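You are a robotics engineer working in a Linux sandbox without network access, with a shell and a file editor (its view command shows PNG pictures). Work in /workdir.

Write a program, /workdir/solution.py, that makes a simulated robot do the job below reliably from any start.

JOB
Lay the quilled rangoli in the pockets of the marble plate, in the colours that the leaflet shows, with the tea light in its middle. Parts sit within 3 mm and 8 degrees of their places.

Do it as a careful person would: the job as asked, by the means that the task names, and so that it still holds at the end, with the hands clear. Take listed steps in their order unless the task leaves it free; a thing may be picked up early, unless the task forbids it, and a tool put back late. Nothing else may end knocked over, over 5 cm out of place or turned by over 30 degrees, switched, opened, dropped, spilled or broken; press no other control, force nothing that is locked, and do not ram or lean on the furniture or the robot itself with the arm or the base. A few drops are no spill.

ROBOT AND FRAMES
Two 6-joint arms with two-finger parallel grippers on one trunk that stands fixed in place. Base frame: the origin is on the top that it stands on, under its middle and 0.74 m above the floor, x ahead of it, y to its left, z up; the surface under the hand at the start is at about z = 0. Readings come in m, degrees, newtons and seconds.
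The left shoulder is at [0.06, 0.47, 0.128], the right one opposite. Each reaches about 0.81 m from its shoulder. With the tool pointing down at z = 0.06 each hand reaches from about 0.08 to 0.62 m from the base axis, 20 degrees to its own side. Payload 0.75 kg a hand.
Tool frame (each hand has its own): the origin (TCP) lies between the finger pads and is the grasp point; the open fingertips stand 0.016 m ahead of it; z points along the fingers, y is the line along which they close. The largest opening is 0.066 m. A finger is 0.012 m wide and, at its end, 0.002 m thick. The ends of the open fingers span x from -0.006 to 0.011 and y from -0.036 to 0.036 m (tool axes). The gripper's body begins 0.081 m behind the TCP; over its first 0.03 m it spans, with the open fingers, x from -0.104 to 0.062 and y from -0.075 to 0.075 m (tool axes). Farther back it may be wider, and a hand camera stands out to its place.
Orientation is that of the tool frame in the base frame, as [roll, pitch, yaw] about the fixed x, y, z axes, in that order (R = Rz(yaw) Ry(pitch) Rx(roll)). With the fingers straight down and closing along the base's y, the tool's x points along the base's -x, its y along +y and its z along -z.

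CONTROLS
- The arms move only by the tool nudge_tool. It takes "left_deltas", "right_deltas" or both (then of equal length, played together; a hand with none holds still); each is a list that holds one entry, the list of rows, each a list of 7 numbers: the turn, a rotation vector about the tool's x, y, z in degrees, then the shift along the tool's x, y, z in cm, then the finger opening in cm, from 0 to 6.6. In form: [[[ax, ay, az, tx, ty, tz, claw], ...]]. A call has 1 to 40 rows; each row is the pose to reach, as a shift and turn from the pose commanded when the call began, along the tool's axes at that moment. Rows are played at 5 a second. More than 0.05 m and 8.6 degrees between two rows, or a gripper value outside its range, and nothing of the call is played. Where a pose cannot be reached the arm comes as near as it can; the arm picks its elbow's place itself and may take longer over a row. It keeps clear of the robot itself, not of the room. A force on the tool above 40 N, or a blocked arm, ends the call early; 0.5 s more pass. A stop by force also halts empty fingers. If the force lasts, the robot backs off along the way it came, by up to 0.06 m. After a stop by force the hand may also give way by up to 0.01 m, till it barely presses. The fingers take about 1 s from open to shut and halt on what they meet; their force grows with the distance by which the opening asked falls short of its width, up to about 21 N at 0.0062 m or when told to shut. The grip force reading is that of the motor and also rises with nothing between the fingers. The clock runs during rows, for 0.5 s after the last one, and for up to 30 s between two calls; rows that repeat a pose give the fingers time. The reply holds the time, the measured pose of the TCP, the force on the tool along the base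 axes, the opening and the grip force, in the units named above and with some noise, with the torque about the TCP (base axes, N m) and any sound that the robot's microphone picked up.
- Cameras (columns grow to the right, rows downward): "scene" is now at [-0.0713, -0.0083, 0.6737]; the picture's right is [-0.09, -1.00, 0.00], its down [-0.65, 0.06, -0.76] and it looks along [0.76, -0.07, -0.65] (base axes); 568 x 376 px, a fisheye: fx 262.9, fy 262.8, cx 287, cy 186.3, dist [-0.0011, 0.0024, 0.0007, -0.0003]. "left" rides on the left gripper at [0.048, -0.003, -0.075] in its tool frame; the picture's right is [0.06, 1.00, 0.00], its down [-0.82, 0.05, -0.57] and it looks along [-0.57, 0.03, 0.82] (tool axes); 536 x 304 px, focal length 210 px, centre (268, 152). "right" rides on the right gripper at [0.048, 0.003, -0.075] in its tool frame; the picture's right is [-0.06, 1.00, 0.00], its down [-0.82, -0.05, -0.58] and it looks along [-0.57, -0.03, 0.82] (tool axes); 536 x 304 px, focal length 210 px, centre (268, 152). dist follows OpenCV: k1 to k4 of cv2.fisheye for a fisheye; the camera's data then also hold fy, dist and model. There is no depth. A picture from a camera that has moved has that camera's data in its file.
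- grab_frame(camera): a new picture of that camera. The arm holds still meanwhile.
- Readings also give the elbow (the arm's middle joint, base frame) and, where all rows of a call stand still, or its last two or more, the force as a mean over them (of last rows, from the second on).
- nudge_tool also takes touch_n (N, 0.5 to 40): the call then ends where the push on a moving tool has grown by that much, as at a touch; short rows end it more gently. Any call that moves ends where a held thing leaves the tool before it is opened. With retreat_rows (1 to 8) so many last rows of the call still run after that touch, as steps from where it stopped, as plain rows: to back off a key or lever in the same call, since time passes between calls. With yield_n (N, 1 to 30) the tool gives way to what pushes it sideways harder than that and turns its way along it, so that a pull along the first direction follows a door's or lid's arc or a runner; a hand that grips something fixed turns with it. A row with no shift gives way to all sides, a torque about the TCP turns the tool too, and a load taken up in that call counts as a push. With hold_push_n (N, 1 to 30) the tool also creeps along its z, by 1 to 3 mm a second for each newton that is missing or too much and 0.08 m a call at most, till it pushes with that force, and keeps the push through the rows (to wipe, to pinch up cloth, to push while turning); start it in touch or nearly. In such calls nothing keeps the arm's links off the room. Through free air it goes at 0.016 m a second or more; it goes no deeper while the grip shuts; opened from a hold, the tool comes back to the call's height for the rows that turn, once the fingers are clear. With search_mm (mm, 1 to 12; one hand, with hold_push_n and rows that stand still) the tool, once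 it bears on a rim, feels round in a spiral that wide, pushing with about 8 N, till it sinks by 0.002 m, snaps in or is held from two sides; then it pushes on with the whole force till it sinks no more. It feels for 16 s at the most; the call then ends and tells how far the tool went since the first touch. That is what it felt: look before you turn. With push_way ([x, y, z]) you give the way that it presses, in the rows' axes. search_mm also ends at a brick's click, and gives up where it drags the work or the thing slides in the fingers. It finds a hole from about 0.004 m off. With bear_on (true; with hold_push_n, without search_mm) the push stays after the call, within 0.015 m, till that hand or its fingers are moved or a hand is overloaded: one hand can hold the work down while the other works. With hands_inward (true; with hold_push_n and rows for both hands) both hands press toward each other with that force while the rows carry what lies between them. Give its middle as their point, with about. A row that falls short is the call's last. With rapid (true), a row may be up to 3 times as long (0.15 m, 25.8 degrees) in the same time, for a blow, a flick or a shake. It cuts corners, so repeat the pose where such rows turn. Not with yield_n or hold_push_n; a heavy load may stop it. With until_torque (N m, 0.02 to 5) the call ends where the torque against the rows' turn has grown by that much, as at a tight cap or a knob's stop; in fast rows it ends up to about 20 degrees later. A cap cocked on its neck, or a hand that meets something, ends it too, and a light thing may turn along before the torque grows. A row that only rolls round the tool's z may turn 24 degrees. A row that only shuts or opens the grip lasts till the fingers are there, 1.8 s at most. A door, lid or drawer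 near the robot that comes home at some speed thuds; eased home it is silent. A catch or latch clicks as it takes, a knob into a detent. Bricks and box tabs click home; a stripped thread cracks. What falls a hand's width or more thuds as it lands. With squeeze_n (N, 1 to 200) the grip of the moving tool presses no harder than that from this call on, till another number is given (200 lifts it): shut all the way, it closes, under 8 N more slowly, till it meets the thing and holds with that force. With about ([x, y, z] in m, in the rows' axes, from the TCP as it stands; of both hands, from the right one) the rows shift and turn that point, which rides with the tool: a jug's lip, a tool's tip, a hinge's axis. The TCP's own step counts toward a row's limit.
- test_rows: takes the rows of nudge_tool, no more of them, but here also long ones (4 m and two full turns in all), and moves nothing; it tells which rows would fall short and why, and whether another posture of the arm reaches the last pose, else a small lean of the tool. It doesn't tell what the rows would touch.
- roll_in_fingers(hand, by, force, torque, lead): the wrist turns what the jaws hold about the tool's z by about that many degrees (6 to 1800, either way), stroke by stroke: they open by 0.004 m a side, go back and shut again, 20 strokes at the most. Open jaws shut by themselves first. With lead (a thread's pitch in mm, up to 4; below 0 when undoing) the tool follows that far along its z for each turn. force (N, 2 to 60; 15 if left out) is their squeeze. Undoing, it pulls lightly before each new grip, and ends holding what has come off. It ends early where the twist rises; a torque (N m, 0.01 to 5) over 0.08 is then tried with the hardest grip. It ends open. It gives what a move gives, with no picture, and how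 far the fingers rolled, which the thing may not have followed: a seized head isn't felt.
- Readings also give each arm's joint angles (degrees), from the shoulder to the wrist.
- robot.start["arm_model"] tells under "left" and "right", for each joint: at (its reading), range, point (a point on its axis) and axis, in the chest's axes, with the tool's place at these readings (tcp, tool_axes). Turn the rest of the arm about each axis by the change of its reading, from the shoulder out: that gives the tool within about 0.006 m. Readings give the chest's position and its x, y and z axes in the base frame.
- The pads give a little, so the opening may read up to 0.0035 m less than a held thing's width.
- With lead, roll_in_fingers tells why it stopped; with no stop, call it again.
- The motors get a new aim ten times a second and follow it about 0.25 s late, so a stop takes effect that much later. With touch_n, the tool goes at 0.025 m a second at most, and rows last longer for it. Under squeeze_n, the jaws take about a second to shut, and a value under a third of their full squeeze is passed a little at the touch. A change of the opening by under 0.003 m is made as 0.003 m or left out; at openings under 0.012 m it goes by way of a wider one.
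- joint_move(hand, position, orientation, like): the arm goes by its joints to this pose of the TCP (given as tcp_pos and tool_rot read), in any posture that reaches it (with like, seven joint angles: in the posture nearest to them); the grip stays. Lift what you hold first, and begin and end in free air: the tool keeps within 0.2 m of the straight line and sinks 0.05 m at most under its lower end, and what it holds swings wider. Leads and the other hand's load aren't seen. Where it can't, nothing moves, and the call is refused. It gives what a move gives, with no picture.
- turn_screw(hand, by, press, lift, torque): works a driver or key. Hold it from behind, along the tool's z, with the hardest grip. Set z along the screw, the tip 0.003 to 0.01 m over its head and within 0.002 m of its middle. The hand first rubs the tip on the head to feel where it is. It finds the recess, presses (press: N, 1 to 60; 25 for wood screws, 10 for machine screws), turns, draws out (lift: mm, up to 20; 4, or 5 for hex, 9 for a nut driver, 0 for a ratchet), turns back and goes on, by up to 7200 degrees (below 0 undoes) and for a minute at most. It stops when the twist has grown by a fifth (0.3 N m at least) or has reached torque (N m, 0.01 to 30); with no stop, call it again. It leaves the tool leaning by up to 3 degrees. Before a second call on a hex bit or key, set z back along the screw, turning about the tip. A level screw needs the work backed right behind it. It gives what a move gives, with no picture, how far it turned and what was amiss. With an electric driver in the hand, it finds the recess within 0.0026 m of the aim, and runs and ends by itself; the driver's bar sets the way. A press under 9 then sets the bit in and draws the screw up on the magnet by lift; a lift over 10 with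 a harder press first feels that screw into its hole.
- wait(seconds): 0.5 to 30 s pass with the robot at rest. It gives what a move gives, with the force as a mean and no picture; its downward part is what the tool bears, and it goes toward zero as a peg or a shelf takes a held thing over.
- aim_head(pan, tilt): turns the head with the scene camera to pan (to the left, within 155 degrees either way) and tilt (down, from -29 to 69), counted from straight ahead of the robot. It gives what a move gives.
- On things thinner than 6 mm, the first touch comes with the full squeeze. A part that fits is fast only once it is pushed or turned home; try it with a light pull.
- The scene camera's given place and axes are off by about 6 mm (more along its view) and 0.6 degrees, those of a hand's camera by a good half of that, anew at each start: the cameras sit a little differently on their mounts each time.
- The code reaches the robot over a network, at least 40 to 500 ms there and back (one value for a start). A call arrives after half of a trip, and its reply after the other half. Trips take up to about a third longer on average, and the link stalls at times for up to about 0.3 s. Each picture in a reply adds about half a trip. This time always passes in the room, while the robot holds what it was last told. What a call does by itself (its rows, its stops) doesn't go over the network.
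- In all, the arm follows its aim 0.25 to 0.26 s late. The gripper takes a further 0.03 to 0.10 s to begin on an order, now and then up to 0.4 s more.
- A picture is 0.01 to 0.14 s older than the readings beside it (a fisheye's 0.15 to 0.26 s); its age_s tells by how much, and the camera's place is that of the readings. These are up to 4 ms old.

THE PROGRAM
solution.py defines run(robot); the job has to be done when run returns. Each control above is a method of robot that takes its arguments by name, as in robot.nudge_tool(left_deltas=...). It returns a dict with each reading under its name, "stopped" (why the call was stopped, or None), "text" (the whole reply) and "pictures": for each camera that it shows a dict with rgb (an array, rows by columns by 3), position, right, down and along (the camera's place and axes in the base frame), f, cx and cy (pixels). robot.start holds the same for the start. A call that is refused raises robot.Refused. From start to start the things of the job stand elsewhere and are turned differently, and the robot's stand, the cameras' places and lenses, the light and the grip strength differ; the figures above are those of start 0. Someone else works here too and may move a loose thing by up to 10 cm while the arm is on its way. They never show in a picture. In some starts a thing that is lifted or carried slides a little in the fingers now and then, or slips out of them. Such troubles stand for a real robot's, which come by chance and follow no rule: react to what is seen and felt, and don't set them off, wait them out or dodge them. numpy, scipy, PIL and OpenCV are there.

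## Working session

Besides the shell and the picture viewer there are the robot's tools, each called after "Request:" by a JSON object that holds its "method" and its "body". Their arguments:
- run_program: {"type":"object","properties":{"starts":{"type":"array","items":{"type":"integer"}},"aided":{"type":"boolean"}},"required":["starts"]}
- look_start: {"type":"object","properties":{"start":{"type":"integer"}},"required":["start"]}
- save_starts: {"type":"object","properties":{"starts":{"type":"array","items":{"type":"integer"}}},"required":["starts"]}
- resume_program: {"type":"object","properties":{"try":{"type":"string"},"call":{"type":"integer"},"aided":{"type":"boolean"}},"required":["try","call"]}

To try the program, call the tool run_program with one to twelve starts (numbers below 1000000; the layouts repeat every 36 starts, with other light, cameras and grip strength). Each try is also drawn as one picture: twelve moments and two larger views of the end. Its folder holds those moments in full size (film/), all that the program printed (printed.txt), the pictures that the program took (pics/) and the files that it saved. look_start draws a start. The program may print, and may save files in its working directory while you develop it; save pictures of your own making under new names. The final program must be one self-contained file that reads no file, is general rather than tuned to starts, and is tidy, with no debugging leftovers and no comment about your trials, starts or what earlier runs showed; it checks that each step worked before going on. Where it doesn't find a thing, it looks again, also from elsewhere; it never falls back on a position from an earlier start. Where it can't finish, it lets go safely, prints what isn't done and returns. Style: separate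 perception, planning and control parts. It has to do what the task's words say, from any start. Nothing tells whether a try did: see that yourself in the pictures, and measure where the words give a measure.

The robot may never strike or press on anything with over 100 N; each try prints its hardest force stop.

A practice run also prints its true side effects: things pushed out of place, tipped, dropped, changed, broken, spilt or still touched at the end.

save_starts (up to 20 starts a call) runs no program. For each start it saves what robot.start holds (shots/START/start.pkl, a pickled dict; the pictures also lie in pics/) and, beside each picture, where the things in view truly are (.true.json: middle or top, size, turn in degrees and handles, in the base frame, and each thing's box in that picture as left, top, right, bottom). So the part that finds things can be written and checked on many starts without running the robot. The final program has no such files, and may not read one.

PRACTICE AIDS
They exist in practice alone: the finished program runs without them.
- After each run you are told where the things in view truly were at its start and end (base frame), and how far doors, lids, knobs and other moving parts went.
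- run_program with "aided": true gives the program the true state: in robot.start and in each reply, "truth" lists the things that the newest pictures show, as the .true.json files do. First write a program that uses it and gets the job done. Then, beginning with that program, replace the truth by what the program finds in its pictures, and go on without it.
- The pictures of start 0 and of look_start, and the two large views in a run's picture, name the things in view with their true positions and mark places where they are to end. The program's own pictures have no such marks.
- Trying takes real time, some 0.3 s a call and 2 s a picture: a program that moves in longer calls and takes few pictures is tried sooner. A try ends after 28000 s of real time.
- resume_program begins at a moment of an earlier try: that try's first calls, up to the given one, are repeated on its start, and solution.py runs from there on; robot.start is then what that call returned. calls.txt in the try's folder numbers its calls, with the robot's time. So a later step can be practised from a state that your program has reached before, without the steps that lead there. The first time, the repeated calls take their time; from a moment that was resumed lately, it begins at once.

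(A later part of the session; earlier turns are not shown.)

```bash
cd /workdir && wc -l src/*.py && cat src/1_model.py
```

```text
   170 src/1_model.py
   530 src/2_perception.py
   121 src/3_arm.py
   296 src/4_planning.py
   160 src/5_control.py
   735 src/6_job.py
    49 src/dbg.py
    18 src/exp1.py
    31 src/exp2.py
    25 src/exp3.py
    26 src/exp4.py
    54 src/exp5.py
    40 src/exp6.py
  2255 total
"""Lay the quilled rangoli in the marble plate and set the tea light in its middle.

Sections: geometry, the things, perception, the arm's model, planning, control, the job.
Lengths are in metres and angles in radians; a pose is a 4 x 4 matrix in the base frame.
"""
from collections import namedtuple
from itertools import permutations, product

import cv2
import numpy as np
from numpy.linalg import inv, norm
from scipy.optimize import least_squares

MM = 0.001
DEG = np.pi / 180


# ------------------------------------------------------------------------------ geometry

def frame(position=(0, 0, 0), turn=(0, 0, 0)):
    """The pose with this position and rotation vector."""
    pose = np.eye(4)
    pose[:3, :3] = cv2.Rodrigues(np.array(turn, float))[0]
    pose[:3, 3] = position
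    return pose


def level(x=0.0, y=0.0, z=0.0, yaw=0.0):
    return frame((x, y, z), (0, 0, yaw))


def twist(pose):
    """Position and rotation vector of a pose, as six numbers."""
    return np.r_[pose[:3, 3], cv2.Rodrigues(np.ascontiguousarray(pose[:3, :3]))[0].ravel()]


def apply(pose, points):
    return np.asarray(points) @ pose[:3, :3].T + pose[:3, 3]


def yaw_of(pose):
    return np.arctan2(pose[1, 0], pose[0, 0])


def tilt_of(pose):
    return np.arccos(np.clip(pose[2, 2], -1, 1))


def wrap(angle, period=2 * np.pi):
    return (angle + period / 2) % period - period / 2


def apart(pose, other):
    """Distance between two poses as seen from above."""
    return norm(pose[:2, 3] - other[:2, 3])


def spread(across, up, tilt, yaw):
    """Covariance of a pose along its own axes, from standard deviations."""
    return np.diag(np.square([across, across, up, tilt, tilt, yaw]))


Outline = namedtuple("Outline", "points normals")


def outline(points, normals):
    return Outline(*(np.c_[a, np.zeros(len(a))] for a in (points, normals)))


def circle(radius, count):
    angles = (np.arange(count) + 0.5) * 2 * np.pi / count
    normals = np.c_[np.cos(angles), np.sin(angles)]
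    return outline(radius * normals, normals)


def teardrop(radius, tip, count):
    """A round end about the origin, with straight sides that meet at x = -tip."""
    end, side = np.pi - np.arccos(radius / tip), count // 4
    angles = np.linspace(-end, end, count - 2 * side)
    normals = np.c_[np.cos(angles), np.sin(angles)]
    line = np.linspace(radius * normals[-1], [-tip, 0], side + 2)[1:-1]
    return outline(np.vstack([radius * normals, line, line[::-1] * [1, -1]]),
                   np.vstack([normals, [normals[-1]] * side, [normals[0]] * side]))


def lens(half_length, half_width, count):
    radius = (half_length ** 2 + half_width ** 2) / (2 * half_width)
    end = np.arcsin(half_length / radius)
    angles = np.linspace(-end, end, count // 2 + 2)[1:-1]
    normals = np.c_[-np.sin(angles), np.cos(angles)]
    points = radius * normals - [0, radius - half_width]
    return outline(np.vstack([points, -points]), np.vstack([normals, -normals]))


# ---------------------------------------------------------------------------- the things

# A part's frame lies in its underside, where it is gripped, with x along its length.
# `period` is the turn after which it looks the same (0: round), `grip` the pads' height on it.
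Shape = namedtuple("Shape", "outline height period grip")
PETAL = Shape(teardrop(13.5 * MM, 30.5 * MM, 96), 15 * MM, 2 * np.pi, 10.5 * MM)
LEAF = Shape(lens(23 * MM, 9.4 * MM, 88), 15 * MM, np.pi, 10.5 * MM)
COIL = Shape(circle(11.5 * MM, 64), 15 * MM, 0, 10.5 * MM)
HOLDER = Shape(circle(28 * MM, 120), 17 * MM, 0, 11.5 * MM)
LIGHT = Shape(circle(19 * MM, 90), 18 * MM, 0, 13.5 * MM)
FLAME = np.vstack([circle(4 * MM, 12).points + [0, 0, 22 * MM], [0, 0, 18 * MM], [0, 0, 36 * MM]])

# `hue` is a range in degrees, `saturation` the least that the colour has.
Kind = namedtuple("Kind", "shape hue saturation")
KINDS = {
    "holder": Kind(HOLDER, (347, 372), 0.45),
    "pink petal": Kind(PETAL, (295, 347), 0.25),
    "orange petal": Kind(PETAL, (10, 34), 0.52),
    "green leaf": Kind(LEAF, (75, 132), 0.28),
    "blue coil": Kind(COIL, (200, 240), 0.36),
    "yellow coil": Kind(COIL, (42, 68), 0.5),
    "tea light": Kind(LIGHT, None, None),
}

PLATE_RADIUS = 125 * MM
PLATE_TOP = 14 * MM
POCKET_DEPTH = 5 * MM
RECESS_RADIUS, RECESS_DEPTH = 19.6 * MM, 8 * MM
TRAY_FLOOR, TRAY_RIM = 4 * MM, 12 * MM
LEAFLET_WIDTH, LEAFLET_HEIGHT, LEAFLET_LEAN = 0.42, 0.28, 21 * DEG


class Pocket:
    """A place of the design. The plate's frame lies in its top, x through a pink petal."""

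    def __init__(self, kind, edge, radius=0.0, angle=0.0, depth=POCKET_DEPTH, top=0.0):
        self.kind, self.edge, self.depth = kind, edge, depth
        self.mouth = level(z=top, yaw=angle * DEG) @ level(radius)
        self.seat = self.mouth @ level(z=-depth)


def leaflet_steps():
    """The pockets to fill, step by step in the leaflet's order."""
    petal = teardrop(14.1 * MM, 32.9 * MM, 36), 67 * MM
    leaf = lens(23.85 * MM, 10 * MM, 32), 90 * MM
    coil = circle(12.1 * MM, 24), 101 * MM
    return [
        [Pocket("holder", circle(28.6 * MM, 48))],
        [Pocket("pink petal", *petal, angle) for angle in (0, 120, 240)],
        [Pocket("orange petal", *petal, angle) for angle in (60, 180, 300)],
        [Pocket("green leaf", *leaf, angle) for angle in range(30, 360, 60)],
        [Pocket("blue coil", *coil, angle) for angle in (0, 120, 240)],
        [Pocket("yellow coil", *coil, angle) for angle in (60, 180, 300)],
        [Pocket("tea light", None, depth=RECESS_DEPTH, top=HOLDER.height - POCKET_DEPTH)],
    ]


STEPS = leaflet_steps()
POCKETS = [pocket for step in STEPS for pocket in step]
PLATE_RIM = circle(PLATE_RADIUS, 180)

# A loose part as seen: its pose, how well its outline matched (1 at best) and, once it has been
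# seen from close by, the points around it where a finger cannot go down and the look of its top.
# It is `astray` if it may have fallen, and so may not lie flat.
Part = namedtuple("Part", "kind pose score crowd face astray", defaults=[None, None, False])
ASKEW, ON_ITS_SIDE = 11 * DEG, 58 * DEG


def turned_like(pose, other, shape):
    """Of the poses in which a shape looks the same, the one that is turned most like another."""
    turn = yaw_of(inv(pose) @ other)
    return pose @ level(yaw=turn - (wrap(turn, shape.period) if shape.period else 0))


def on_plate(pose, plate):
    return apart(pose, plate) < PLATE_RADIUS
```

```bash
cd /workdir && sed -n 1,420p src/2_perception.py
```

```text
# ---------------------------------------------------------------------------- perception

def camera_pose(picture):
    """The camera's pose as the picture reports it."""
    u, _, v = np.linalg.svd(np.array([picture[k] for k in ("right", "down", "along")]).T)
    pose = frame(picture["position"])
    pose[:3, :3] = u @ v
    return pose


class View:
    """A picture, the pose that it was taken from, and the parts of it that are hidden."""

    def __init__(self, picture, pose, white=(1, 1, 1)):
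        self.pose = pose
        self.focal = np.array([picture["f"], picture.get("fy", picture["f"])])
        self.centre = np.array([picture["cx"], picture["cy"]]) - 0.5
        self.dist = picture.get("dist")
        self.raw = np.asarray(picture["rgb"], np.float32) / 255
        self.hidden = np.zeros(self.raw.shape[:2], np.uint8)
        self.balance(white)

    def balance(self, white):
        rgb = self.raw / np.array(white, np.float32)
        self.linear = rgb ** 2.2
        self.hsv = cv2.cvtColor(cv2.GaussianBlur(rgb, (0, 0), 0.8), cv2.COLOR_RGB2HSV)

    def project(self, points):
        local = apply(inv(self.pose), points)
        if self.dist is None:
            flat = local[..., :2] / np.maximum(local[..., 2:], 0.005)
        else:
            off_axis = np.maximum(norm(local[..., :2], axis=-1, keepdims=True), 1e-9)
            angle = np.arctan2(off_axis, local[..., 2:])
            bent = angle * np.polyval([*self.dist[::-1], 1], angle ** 2)
            flat = local[..., :2] / off_axis * bent
        return flat * self.focal + self.centre

    def sample(self, image, pixels, outside=0.0):
        return cv2.remap(image.astype(np.float32), pixels.astype(np.float32), None,
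                         cv2.INTER_LINEAR, borderValue=(outside,) * 4)

    def visible(self, pixels):
        return self.sample(self.hidden, pixels.reshape(-1, pixels.shape[-2], 2), 1) == 0

    def hide(self, points, margin):
        """Mark what lies behind a convex body as hidden, with a margin in pixels."""
        hull = cv2.convexHull(self.project(points).round().astype(np.int32))
        cv2.fillConvexPoly(self.hidden, hull, 1)
        cv2.polylines(self.hidden, [hull], True, 1, 2 * margin)

    def hide_part(self, kind, pose):
        self.hide(apply(pose, corners(KINDS[kind].shape)), 3)

    def hide_fingers(self, tool, opening):
        finger = np.array([[11, 0, 16], [-4, 0, 16], [-4, 0, -62], [19.5, 95, -34], [5, 95, -66]])
        for side in (1, -1):
            self.hide(apply(tool, (finger * MM + [0, opening / 2, 0]) * [1, side, 1]), 3)

    def colour(self, kind):
        """Mask of the pixels that have the colour of this kind of part."""
        hue, saturation, value = cv2.split(self.hsv)
        if kind == "tea light":
            around = cv2.dilate(value * (saturation < 0.25), np.ones((31, 31)))
            bright = value > np.maximum(0.72 * around, 0.6 * np.percentile(value, 95))
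            mask = bright & (saturation < 0.22)
        else:
            low, high = KINDS[kind].hue
            mask = ((hue - low) % 360 < high - low) & (saturation > KINDS[kind].saturation)
            mask &= value > 0.1
        return cv2.morphologyEx(mask.astype(np.uint8), cv2.MORPH_CLOSE, np.ones((3, 3)))


class Chart:
    """A square patch of a level plane, on which a view is redrawn as seen from above."""

    def __init__(self, view, middle, z, half, step):
        self.view, self.step = view, step
        ticks = np.arange(-round(half / step), round(half / step) + 1) * step
        x, y = np.meshgrid(middle[0] + ticks, middle[1] + ticks)
        self.points = np.dstack([x, y, np.full(x.shape, z)])
        self.pixels = view.project(self.points)
        self.seen = view.visible(self.pixels)

    def draw(self, image):
        return self.view.sample(image, self.pixels)

    def stencil(self, half, polygons):
        """A template of convex polygons, each given as (points, value)."""
        size = round(half / self.step)
        image = np.zeros((2 * size + 1,) * 2, np.float32)
        for points, value in polygons:
            hull = cv2.convexHull(((points[:, :2] / self.step + size) * 16).astype(np.int32))
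            cv2.fillConvexPoly(image, hull, value, shift=4)
        return image

    def match(self, field, template, yaws):
        """Score and pose at which template(yaw) fits a field of +1 and -1 best."""
        field = (field * self.seen).astype(np.float32)
        found = []
        for yaw in yaws:
            image = template(yaw)
            scores = cv2.matchTemplate(field, image / abs(image).sum(), cv2.TM_CCORR)
            _, score, _, (column, row) = cv2.minMaxLoc(scores)
            middle = len(image) // 2
            found.append((score, level(*self.points[row + middle, column + middle], yaw)))
        return max(found, key=lambda entry: entry[0])


def corners(shape):
    return np.vstack([shape.outline.points, shape.outline.points + [0, 0, shape.height]])


def find_edges(view, image, pixels, normals, reach):
    """Offset and strength of the steepest rise of the image along each normal."""
    steps = np.arange(-reach - 1.5, reach + 1.6, 0.5)
    profile = view.sample(image, pixels[:, None] + steps[:, None] * normals[:, None], np.nan)
    slope = np.nan_to_num(profile[:, 2:] - profile[:, :-2])
    peak, rows = np.argmax(slope[:, 1:-1], 1) + 1, np.arange(len(pixels))
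    before, at, after = (slope[rows, peak + k] for k in (-1, 0, 1))
    fraction = 0.5 * (before - after) / np.minimum(before - 2 * at + after, -1e-9)
    return steps[peak + 1] + 0.5 * np.clip(fraction, -1, 1), at


# `information` is what the edges alone tell about the pose; `share` is the part of the visible
# edge points, `count` in all, that lay where the fit puts them; `swell` is how many pixels
# farther out than the outline they lay on the whole, as blur makes them do.
Fit = namedtuple("Fit", "pose information count share swell")
EDGE_NOISE = 0.5           # pixels, with an allowance for errors that neighbours share


def fit_edges(view, image, edges, start, covariance, reaches, blur):
    """Refine a pose until the object's edges(pose) lie on rises of the image."""
    pose, swell, prior = start, 0.0, np.eye(7) / blur ** 2
    prior[:6, :6] = inv(covariance)
    for reach in reaches:
        points, normals = edges(pose)
        pixels = view.project(apply(pose, points))
        along = view.project(apply(pose, points + 1e-4 * np.cross([0, 0, 1], normals))) - pixels
        across = np.c_[along[:, 1], -along[:, 0]] / np.maximum(norm(along, axis=1), 1e-9)[:, None]
        outward = view.project(apply(pose, points + 1e-4 * normals)) - pixels
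        across *= np.sign((outward * across).sum(1))[:, None]
        pixels += swell * across
        seen = view.visible(pixels + 2 * across)[0] & view.visible(pixels - 2 * across)[0]
        if seen.sum() < 10:
            return Fit(start, np.zeros((6, 6)), 0, 0.0, 0.0)
        points, pixels, across = points[seen], pixels[seen], across[seen]
        offsets, strength = find_edges(view, image, pixels, across, reach)
        targets = pixels + offsets[:, None] * across
        strong = strength > max(0.15 * np.percentile(strength, 70), 1e-3)
        for _ in range(3):
            local = apply(inv(view.pose) @ pose, points)
            misses = ((targets - view.project(apply(pose, points))) * across).sum(1) - swell
            gradient = np.c_[across, -(across * local[:, :2]).sum(1) / local[:, 2]]
            gradient = gradient * view.focal[0] / local[:, 2:] @ (inv(view.pose) @ pose)[:3, :3]
            rows = np.c_[gradient, np.cross(points, gradient), np.ones(len(points))]
            weights = strong / (1 + (4 * misses / reach) ** 2) / EDGE_NOISE ** 2
            normal = rows.T @ (rows * weights[:, None]) + prior
            pull = rows.T @ (weights * misses) - prior @ np.r_[twist(inv(start) @ pose), swell]
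            step = np.linalg.solve(normal, pull)
            pose, swell = pose @ frame(step[:3], step[3:6]), swell + step[6]
    good = strong & (abs(misses) < 0.9)
    view.dbg = getattr(view, 'dbg', []) + [(view.project(apply(pose, points)), targets, good)]  #D
    information = (normal - prior)[:6, :6] - np.outer(normal[6, :6], normal[6, :6]) / normal[6, 6]
    return Fit(pose, information, int(good.sum()), good.mean(), swell)


def match_plate(view, near, span):
    """Rough pose of the plate within `span` of a point, up to sixths of a turn, and its score."""
    half = PLATE_RADIUS + 12 * MM
    chart = Chart(view, near, PLATE_TOP, span + half, 3 * MM)
    grey = cv2.GaussianBlur(view.raw.min(2), (0, 0), 0.7)
    drawn = chart.draw(grey)
    marble = np.maximum(cv2.dilate(drawn, np.ones((15, 15))), 0.75 * np.percentile(grey, 98))

    def template(yaw):
        holes = [(apply(level(yaw=yaw) @ pocket.mouth, pocket.edge.points), -1.5)
                 for pocket in POCKETS if pocket.edge]
        discs = [(PLATE_RIM.points * 1.08, -1), (PLATE_RIM.points, 0.6)]
        return cv2.GaussianBlur(chart.stencil(half, discs + holes), (0, 0), 1)

    field = np.clip((drawn / marble - 0.76) / 0.08, -1, 1)
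    return chart.match(field, template, np.arange(-14, 46, 2) * DEG)


def fit_plate(view, start, covariance, filled, reaches):
    """Exact pose of the plate from its rim and its empty pockets."""
    empty = [pocket for pocket in POCKETS if pocket.edge and pocket not in filled]
    points = np.vstack([PLATE_RIM.points] + [apply(p.mouth, p.edge.points) for p in empty])
    normals = np.vstack([-PLATE_RIM.normals] + [p.edge.normals @ p.mouth[:3, :3].T for p in empty])
    return fit_edges(view, view.linear.min(2), lambda pose: (points, normals),
                     start, covariance, reaches, 0.2)


def marble_colour(view, plate):
    """The colour in which a camera shows the plate's white, scaled to a green of 1."""
    chart = Chart(view, plate[:2, 3], PLATE_TOP, 0.085, 4 * MM)
    colours = chart.draw(view.raw)[chart.seen]
    white = np.median(colours[colours.min(1) >= np.median(colours.min(1))], axis=0)
    return white / white[1]


def match_part(view, kind, mask, near, span):
    """The best match of a part's silhouette with a colour mask, within `span` of a point."""
    shape = KINDS[kind].shape
    eye = view.pose[:3, 3] - near
    half = norm(shape.outline.points, axis=1).max() + shape.height * norm(eye[:2]) / eye[2] + 0.01
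    chart = Chart(view, near, near[2], span + half, 1.25 * MM)

    def shadow(points):
        return eye + (points - eye) * eye[2] / (eye[2] - points[:, 2:])

    def template(yaw):
        inside = chart.stencil(half, [(shadow(apply(level(yaw=yaw), corners(shape))), 1)])
        ring = cv2.dilate(inside, cv2.getStructuringElement(cv2.MORPH_ELLIPSE, (7, 7))) - inside
        if shape is LIGHT:
            top = shape.outline.points + [0, 0, shape.height]
            inside = chart.stencil(half, [(shadow(top), 1), (shadow(FLAME), 0)])
        return inside / inside.sum() - 0.6 * ring / ring.sum()

    yaws = np.arange(0, max(shape.period, DEG), 9 * DEG)
    drawn = chart.draw(mask)
    if shape is not LIGHT:
        drawn = cv2.morphologyEx(drawn, cv2.MORPH_CLOSE, np.ones((3, 3)))
    score, pose = chart.match(2 * drawn - 1, template, yaws)
    if shape is LIGHT and not flame_seen(view, pose):
        score = 0.0
    return Part(kind, pose, score)


def flame_seen(view, pose):
    pixel = view.project(apply(pose, [[[0, 0, 22 * MM]]]))
    hue, saturation, _ = view.sample(view.hsv, pixel)[0, 0]
    return 15 < hue < 55 and saturation > 0.25


def find_parts(view, kind, z=2 * MM):
    """Everything on the table that looks like a part of this kind."""
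    shape, mask = KINDS[kind].shape, view.colour(kind)
    chart = Chart(view, view.pose[:2, 3], z + shape.height / 2, 1.5 * view.pose[2, 3], 2 * MM)
    blobs = (chart.draw(mask) > 0.5) & chart.seen
    _, _, stats, middles = cv2.connectedComponentsWithStats(blobs.astype(np.uint8))
    footprint = cv2.contourArea(shape.outline.points[:, :2].astype(np.float32)) / chart.step ** 2
    parts = []
    for (_, _, width, height, area), middle in zip(stats[1:], middles[1:]):
        if 0.4 * footprint < area < 6 * footprint:
            near = np.r_[chart.points[round(middle[1]), round(middle[0]), :2], z]
            parts.append(match_part(view, kind, mask, near, max(width, height) * chart.step / 2))
    return [part for part in parts if part.score > 0.35]


def part_contrast(view, kind, pose):
    """An image that rises across the part's outline, however the part itself is shaded."""
    body = np.zeros(view.hidden.shape, np.uint8)
    pixels = view.project(apply(pose, corners(KINDS[kind].shape)))
    cv2.fillConvexPoly(body, cv2.convexHull(pixels.astype(np.int32)), 1)
    own = view.hsv[(body & view.colour(kind)) > 0]
    if len(own) < 30:
        return np.zeros(body.shape, np.float32)
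    hue, saturation, _ = cv2.split(view.hsv)
    own_hue = KINDS[kind].hue[0] + np.median((own[:, 0] - KINDS[kind].hue[0]) % 360)
    likeness = saturation * np.clip(1.2 - abs(wrap(hue - own_hue, 360)) / 30, 0, 1)
    likeness = cv2.morphologyEx(likeness.astype(np.float32), cv2.MORPH_CLOSE, np.ones((3, 3)))
    return -cv2.GaussianBlur(np.minimum(likeness, np.percentile(own[:, 1], 25)), (0, 0), 0.7)


def fit_part(view, kind, start, covariance, reaches=(6, 4, 2.5, 2, 2), sunk=0.0):
    """Exact pose of a part from its silhouette; `sunk` is how deep it stands in a pocket."""
    shape = KINDS[kind].shape
    points, normals = shape.outline
    if shape is not LIGHT:
        image = part_contrast(view, kind, start)
    elif start[2, 3] > PLATE_TOP + 2 * MM:       # white against the red holder
        image = np.minimum(view.hsv[..., 1], 0.55)
    else:                                        # on a grey tray only its top stands out
        image, sunk = -view.linear.min(2), shape.height

    def silhouette(pose):
        facing = ((apply(inv(pose), view.pose[:3, 3]) - points) * normals).sum(1) > 0
        return points + np.where(facing, sunk, shape.height)[:, None] * [0, 0, 1], normals

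    return fit_edges(view, image, silhouette, start, covariance, reaches, 1.2)


def fit_top(view, kind, start, covariance):
    """Pose of the holder or the tea light, tilt included, from the circles of its plain top."""
    shape = KINDS[kind].shape
    points, normals = shape.outline
    top = points + [0, 0, shape.height]
    rgb = view.linear ** (1 / 2.2)
    pixels = view.project(apply(start, top - 4 * MM * normals))
    own = np.median(view.sample(rgb, pixels[None])[0][view.visible(pixels)[0]], axis=0)
    unlike = np.minimum(norm(rgb - own, axis=2) / norm(own), 0.25)
    if shape is HOLDER:
        top = np.vstack([top, RECESS_RADIUS * normals + [0, 0, shape.height]])
        normals = np.vstack([normals, -normals])
    return fit_edges(view, cv2.GaussianBlur(unlike, (0, 0), 0.6), lambda pose: (top, normals),
                     start, covariance, (6, 4, 3, 2, 2), 0.8)


def grain(view):
    """The fine pattern of a picture, at an even contrast."""
    value = view.raw.max(2)
    fine = cv2.GaussianBlur(value, (0, 0), 0.6) - cv2.GaussianBlur(value, (0, 0), 1.8)
    return fine / np.sqrt(cv2.GaussianBlur(fine ** 2, (0, 0), 3) + 0.004 ** 2)


# The spiral on a quilled part's top: points in the part's frame, and the grain at them.
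Face = namedtuple("Face", "points shades")


def face_of(view, kind, pose):
    shape = KINDS[kind].shape
    if shape is HOLDER or shape is LIGHT:
        return None
    edge, normals = shape.outline
    x, y = np.meshgrid(*[np.arange(-32, 32, 0.5) * MM] * 2)
    points = np.c_[x.ravel(), y.ravel(), np.full(x.size, shape.height)]
    points = points[((edge * normals).sum(1) - points @ normals.T).min(1) > 0.8 * MM]
    pixels = view.project(apply(pose, points))
    seen = view.visible(pixels)[0]
    return Face(points[seen], view.sample(grain(view), pixels[None, seen])[0])


def fit_face(view, face, start, covariance):
    """A part's pose, tilt included, from the pattern on its top, and how well that matched."""
    image = grain(view)
    hidden = cv2.dilate(view.hidden, np.ones((5, 5)))
    seen = view.sample(hidden, view.project(apply(start, face.points))[None], 1)[0] == 0
    if seen.sum() < 200:
        return start, 0.0
    points, wanted = face.points[seen], face.shades[seen]
    middle, prior = frame(points.mean(0)), inv(covariance)

    def pixels(step):
        return view.project(apply(start @ middle @ frame(step[:3], step[3:]) @ inv(middle), points))

    def likeness(shades, wanted):
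        return shades @ wanted / (norm(shades, axis=-1) * norm(wanted) + 1e-9)

    def shifted(step):
        shifts = np.mgrid[-10:11, -10:11].reshape(2, -1).T
        scores = likeness(view.sample(image, pixels(step)[::3] + shifts[:, None]), wanted[::3])
        slopes = [(pixels(step + unit) - pixels(step)).mean(0) for unit in np.eye(6)[:2] * MM]
        return scores.max(), step + np.r_[shifts[scores.argmax()] @ inv(slopes) * MM, [0] * 4]

    def refined(step):
        units = np.r_[[0.1 * MM] * 3, [0.3 * DEG] * 3]
        for _ in range(12):
            steps = step + np.vstack([0 * units, np.diag(units), np.diag(-units)])
            shades = view.sample(image, np.array([pixels(near) for near in steps]))
            slopes = (shades[1:7] - shades[7:]) / (2 * units[:, None])
            normal, pull = 0.02 * slopes @ slopes.T, 0.03 * slopes @ (wanted - shades[0])
            step = step + np.linalg.solve(normal + prior, pull - prior @ step)
        return likeness(shades[0], wanted), step

    tilts = np.array([0, 0.5, -0.5, 1, -1]) * covariance[3, 3] ** 0.5
    guesses = sorted((shifted(np.array([0, 0, 0, a, b, 0])) for a in tilts for b in tilts),
                     key=lambda guess: -guess[0])
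    score, step = max((refined(step) for _, step in guesses[:4]), key=lambda fit: fit[0])
    return start @ middle @ frame(step[:3], step[3:]) @ inv(middle), score


ANY_TILT = spread(4 * MM, 3 * MM, 14 * DEG, 5 * DEG)
SAME_TILT = spread(2 * MM, 0.2 * MM, 0.3 * DEG, 4 * DEG)


def locate(view, part, start, covariance):
    """A part's pose from its top, by which its tilt shows; None if it is not near `start`."""
    if part.face is None:
        fit = fit_top(view, part.kind, start, covariance)
        log('  top', fit.count, fit.share, twist(inv(start) @ fit.pose) * U)  #D
        return fit.pose if fit.share > 0.55 else None
    pose, score = fit_face(view, part.face, start, covariance)
    log('  face', score, twist(inv(start) @ pose) * U)  #D
    return pose if score > 0.38 else None


def top_shift(shape, expected, found):
    """The pose of a part's top relative to where it was expected."""
    top = level(z=shape.height)
    return inv(expected @ top) @ found @ top


def sits_in(pocket, seat, pose):
    """Whether a part is down in its pocket, and not caught on the pocket's edge."""
    shape = KINDS[pocket.kind].shape
    miss = top_shift(shape, turned_like(seat, pose, shape), pose)
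    log('CHECK', pocket.kind, twist(miss) * U, 'tilt', tilt_of(miss) / DEG)  #D
    tilt_if_caught = pocket.depth / np.ptp(shape.outline.points[:, 0])
    return (tilt_of(miss) < 0.56 * tilt_if_caught and abs(yaw_of(miss)) < 3 * DEG
            and norm(miss[:2, 3]) < 2.5 * MM and miss[2, 3] < 2.6 * MM)


BEARINGS = circle(1, 32).normals[:, :2]


def blob_extent(view, kind, near):
    """How far the patch of a part's colour next to a point reaches in each of the bearings,
    and whether it may go on out of sight there; None if there is no such patch."""
    labels = cv2.connectedComponents(view.colour(kind) & (view.hidden == 0), connectivity=4)[1]
    pixels = Chart(view, near, near[2], 22 * MM, MM).pixels.astype(np.float32)
    around = cv2.remap(labels.astype(np.float32), pixels, None, cv2.INTER_NEAREST)
    counts = np.bincount(around.astype(int).ravel(), minlength=2)[1:]
    if counts.max() < 80:
        return None
    patch = np.argwhere(labels == counts.argmax() + 1)[:, ::-1]
    outermost = patch[(patch @ BEARINGS.T).argmax(0)]
    return (outermost * BEARINGS).sum(1), ~view.visible(outermost + 2.5 * BEARINGS)[0]


def fit_body(views, kind, near, ground):
    """The pose of a part, however it lies, from its silhouettes, and their misfit in pixels."""
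    shape = KINDS[kind].shape
    seen = [(view, blob_extent(view, kind, near)) for view in views]
    seen = [(view, blob) for view, blob in seen if blob and blob[1].mean() < 0.6]
    if len(seen) < 2:
        return None, np.inf
```

```bash
cd /workdir && sed -n 420,530p src/2_perception.py && cat src/3_arm.py
```

```text
        return None, np.inf
    lower = level(z=-shape.height / 2)
    body = apply(lower, corners(shape)[::2])

    def pose_at(state, start):
        return frame(near + state[:3] * MM) @ start @ frame(turn=state[3:6] * 4 * DEG)

    def misses(state, start):
        points = np.maximum(apply(pose_at(state, start), body), [-1, -1, ground])
        rows = []
        for (view, (extent, cut)), shift in zip(seen, state[7:].reshape(-1, 2)):
            beyond = ((view.project(points) + shift) @ BEARINGS.T).max(0) + state[6] - extent
            rows.append(np.where(cut, np.minimum(beyond, 0), beyond))
        return np.concatenate(rows + [0.02 * state[3:6], 2 * state[6:7], 0.7 * state[7:]])

    tilts = np.array([(0, 0), (25, 0), (-25, 0), (0, 25), (0, -25), (90, 0)]) * DEG
    starts = [level(yaw=yaw) @ frame(turn=(*tilt, 0))
              for yaw in np.arange(0, shape.period or np.pi, 45 * DEG) for tilt in tilts]
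    fits = [(least_squares(misses, np.zeros(7 + 2 * len(seen)), args=(start,), loss="soft_l1",
                           max_nfev=12), start) for start in starts]
    fit, start = min(fits, key=lambda entry: entry[0].cost)
    pose = pose_at(fit.x, start)
    if pose[2, 2] < 0:
        pose = pose @ frame(turn=(np.pi, 0, 0))
    if not shape.period:
        pose = pose @ level(yaw=np.arctan2(pose[2, 1], pose[2, 0]))        # x up the slope
    return pose @ lower, abs(fit.fun[:len(seen) * len(BEARINGS)]).mean()


def colour_share(view, kind, pose):
    """The share of the visible top of a part at this pose that has the part's colour."""
    shape = KINDS[kind].shape
    scales = (0.82, 0.92) if shape is HOLDER else (0.6, 0.75, 0.9)
    rings = np.vstack([shape.outline.points * scale for scale in scales])
    pixels = view.project(apply(pose, rings + [0, 0, shape.height]))
    seen = view.visible(pixels)[0]
    if seen.mean() < 0.6:
        return np.nan
    return view.sample(view.colour(kind), pixels[None])[0][seen].mean()


def surfaces(view):
    """Masks of the bare table, which is wood or mat, and of what is grey like the trays."""
    hue, saturation, _ = cv2.split(view.hsv)
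    table = (abs(saturation - 0.33) < 0.18) & ((abs(hue - 36) < 10) | (abs(hue - 160) < 22))
    return table, ~table & (saturation < 0.25)


def ground_under(view, part):
    """Height of what a loose part stands on, the table or a tray."""
    points, normals = KINDS[part.kind].shape.outline
    around = np.vstack([points + gap * MM * normals for gap in (3, 6)])
    pixels = view.project(apply(part.pose, around))
    table, tray = (view.sample(mask, pixels[None])[0] @ view.visible(pixels)[0]
                   for mask in surfaces(view))
    return 0.0 if table > tray else TRAY_FLOOR


def crowd_around(view, part):
    """The points near a loose part that are not the flat ground it stands on."""
    ground = part.pose[2, 3]
    view.hide_part(part.kind, part.pose)
    chart = Chart(view, part.pose[:2, 3], ground + 10 * MM, 60 * MM, MM)

    def solid(mask):
        seen = (mask & chart.seen).astype(np.uint8)
        return cv2.morphologyEx(seen, cv2.MORPH_OPEN, np.ones((3, 3)))

    table, grey = (chart.draw(mask) > 0.5 for mask in surfaces(view))
    if ground < TRAY_FLOOR / 2:
        taken = solid(~table)
    else:
        rim = cv2.dilate(solid(table), cv2.getStructuringElement(cv2.MORPH_ELLIPSE, (11, 11)))
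        taken = solid(~grey) | rim
    return chart.points[taken > 0]


def is_bare(view, spot, radius):
    """Whether the table is seen to be bare around a spot."""
    chart = Chart(view, spot, 0, radius, 3 * MM)
    return (chart.draw(surfaces(view)[0]) * chart.seen).mean() > 0.96


def find_leaflet(view, plate):
    """Pose of the middle of the leaflet's foot, x pointing away, and its half width."""
    chart = Chart(view, plate[:2, 3] + [0.2, 0], 0, 0.36, 2.5 * MM)
    _, saturation, value = cv2.split(chart.draw(view.hsv))
    off_plate = norm(chart.points[..., :2] - plate[:2, 3], axis=2) > PLATE_RADIUS + 14 * MM
    paper = (saturation < 0.14) & (value > 0.6 * np.percentile(value[~off_plate], 80))
    foot = off_plate & (chart.points[..., 0] > plate[0, 3])
    foot &= np.roll(saturation > 0.2, 3, 1) & ~np.roll(paper, 1, 1)
    for ahead in range(5):
        foot &= np.roll(paper, -ahead, 1)
    points, best = chart.points[foot], []
    for yaw in np.arange(-25, 25.1, 0.5) * DEG:
        depths = points @ [np.cos(yaw), np.sin(yaw), 0]
        for depth in depths[::4]:
            line = points[abs(depths - depth) < 3 * MM]
            if len(line) > len(best):
                best, pose = line, level(yaw=yaw)
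    if len(best) < 40:
        return None
    local = apply(inv(pose), best)
    low, high = np.percentile(local[:, 1], (1, 99))
    middle = level(np.median(local[:, 0]) - chart.step, (low + high) / 2)
    return pose @ middle, max((high - low) / 2, LEAFLET_WIDTH - (high - low) / 2)


def leaflet_corners(foot, half_width):
    top = LEAFLET_HEIGHT * np.tan(LEAFLET_LEAN), LEAFLET_HEIGHT
    return apply(foot, [(x, y, z) for x, z in ((0, 0), top) for y in (-half_width, half_width)])


# ----------------------------------------------------------------------- the arm's model

JOINTS = [0, 1, 3, 4, 5, 6]        # the third of the seven readings has no joint behind it
WRIST_BEND = 4                     # with this joint straight, the wrist is singular


def read_pose(reply, hand):
    roll, pitch, yaw = np.array(reply[hand + "_tool_rot"]) * DEG
    return (frame(reply[hand + "_tcp_pos"], (0, 0, yaw))
            @ frame(turn=(0, pitch, 0)) @ frame(turn=(roll, 0, 0)))


def screws(axes, points, pose):
    """How a pose moves, along its own axes, per turn about each of the given lines."""
    shifts = np.cross(axes, pose[:3, 3] - points)
    return np.hstack([shifts @ pose[:3, :3], axes @ pose[:3, :3]]).T


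class Chain:
    """Kinematics of one arm, with the errors of its joint readings and its camera's mount."""

    def __init__(self, start, hand):
        model, chest = start["arm_model"][hand], np.array(start["chest position"])
        self.home = np.array(model["at"])[JOINTS] * DEG
        self.limits = np.array(model["range"])[JOINTS] * DEG
        self.points = np.array(model["point"])[JOINTS] + chest
        self.axes = np.array(model["axis"])[JOINTS]
        self.axes /= norm(self.axes, axis=1, keepdims=True)
        self.tool = frame(model["tcp"] + chest)
        u, _, v = np.linalg.svd(np.array(model["tool_axes"]).T)
        self.tool[:3, :3] = u @ v
        self.shoulder = self.points[1]
        self.wrist = apply(inv(self.tool), self.points[4])
        self.mount = inv(read_pose(start, hand)) @ camera_pose(start["pictures"][hand])
        self.errors = np.zeros(12)

    def lines(self, joints):
        """The tool's pose, and the axis and a point of each joint."""
        turn, shift, axes, points = np.eye(3), np.zeros(3), [], []
        for axis, point, angle in zip(self.axes, self.points, joints - self.home):
            axes.append(turn @ axis)
            points.append(turn @ point + shift)
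            turn = turn @ cv2.Rodrigues(axis * angle)[0]
            shift = points[-1] - turn @ point
        moved = np.eye(4)
        moved[:3, :3], moved[:3, 3] = turn, shift
        return moved @ self.tool, np.array(axes), np.array(points)

    def pose(self, joints):
        return self.lines(joints)[0]

    def heading(self, point):
        """The direction from the shoulder to a point, as seen from above."""
        return np.arctan2(point[1] - self.shoulder[1], point[0] - self.shoulder[0])

    def stretch(self, pose):
        """Distance from the shoulder to the wrist."""
        return norm(apply(pose, self.wrist) - self.shoulder)

    def solve(self, pose, near=None):
        """Joint angles for a pose, next to the given ones or else with the least wrist roll."""
        if near is None:
            joints = self.home.copy()
            wanted, now = (self.heading(apply(p, self.wrist)) for p in (pose, self.tool))
            joints[0] += self.axes[0, 2] * wrap(wanted - now)
            joints[5] += np.sign(self.axes[5, 2]) * (yaw_of(pose) - yaw_of(self.pose(joints)))
        else:
            joints = near.copy()
        for _ in range(25):
            reached, axes, points = self.lines(joints)
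            step = np.linalg.solve(screws(axes, points, reached), twist(inv(reached) @ pose))
            joints += step / max(1, abs(step).max() / 0.4)
            if abs(step).max() < 1e-3:
                break
        return wrap(joints) if near is None else joints

    def true_joints(self, readings):
        return readings + self.errors[:6]

    def camera(self, readings):
        mount = self.mount @ frame(self.errors[6:9], self.errors[9:])
        return self.pose(self.true_joints(readings)) @ mount

    def sensitivity(self, readings, thing):
        """How a thing seems to move, along its own axes, per unit of each of the errors."""
        _, axes, points = self.lines(self.true_joints(readings))
        camera = self.camera(readings)
        turns = screws(camera[:3, :3].T, camera[:3, 3], thing)
        shifts = np.vstack([turns[3:], np.zeros((3, 3))])
        return -np.hstack([screws(axes, points, thing), shifts, turns])


# One view of the plate: the arm, its joint readings, the plate's pose in the camera's frame.
Sighting = namedtuple("Sighting", "chain readings plate information")
ERROR_SPREAD = np.r_[[2.5 * DEG] * 6, 3 * MM, 3 * MM, 7 * MM, [0.4 * DEG] * 3]
MODEL_NOISE = spread(0.25 * MM, 0.3 * MM, 0.08 * DEG, 0.08 * DEG)


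def calibrate(chains, sightings, first_guess):
    """Fit the errors of both arms to their sightings; gives the plate's pose and the worst miss."""
    prior = np.r_[ERROR_SPREAD, ERROR_SPREAD, 12 * MM, 12 * MM, 2 * DEG] ** -2.0
    state = np.r_[chains[0].errors, chains[1].errors, 0, 0, 0]
    for robust in [0] * 4 + [1] * 4:
        plate = first_guess @ level(state[24], state[25], 0, state[26])
        normal, pull, worst = np.diag(prior), -prior * state, 0.0
        for sighting in sightings:
            first = 12 * chains.index(sighting.chain)
            rows = np.zeros((6, 27))
            rows[:, first:first + 12] = sighting.chain.sensitivity(sighting.readings, plate)
            rows[[0, 1, 5], [24, 25, 26]] = 1
            miss = twist(inv(plate) @ sighting.chain.camera(sighting.readings) @ sighting.plate)
            weight = inv(inv(sighting.information) + MODEL_NOISE)
            weight /= 1 + robust * miss @ weight @ miss / 50
            normal += rows.T @ weight @ rows
            pull += rows.T @ weight @ miss
            worst = max(worst, norm(miss[:2]))
        state += np.linalg.solve(normal, pull)
        chains[0].errors, chains[1].errors = state[:12].copy(), state[12:24].copy()
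    return plate, worst
```

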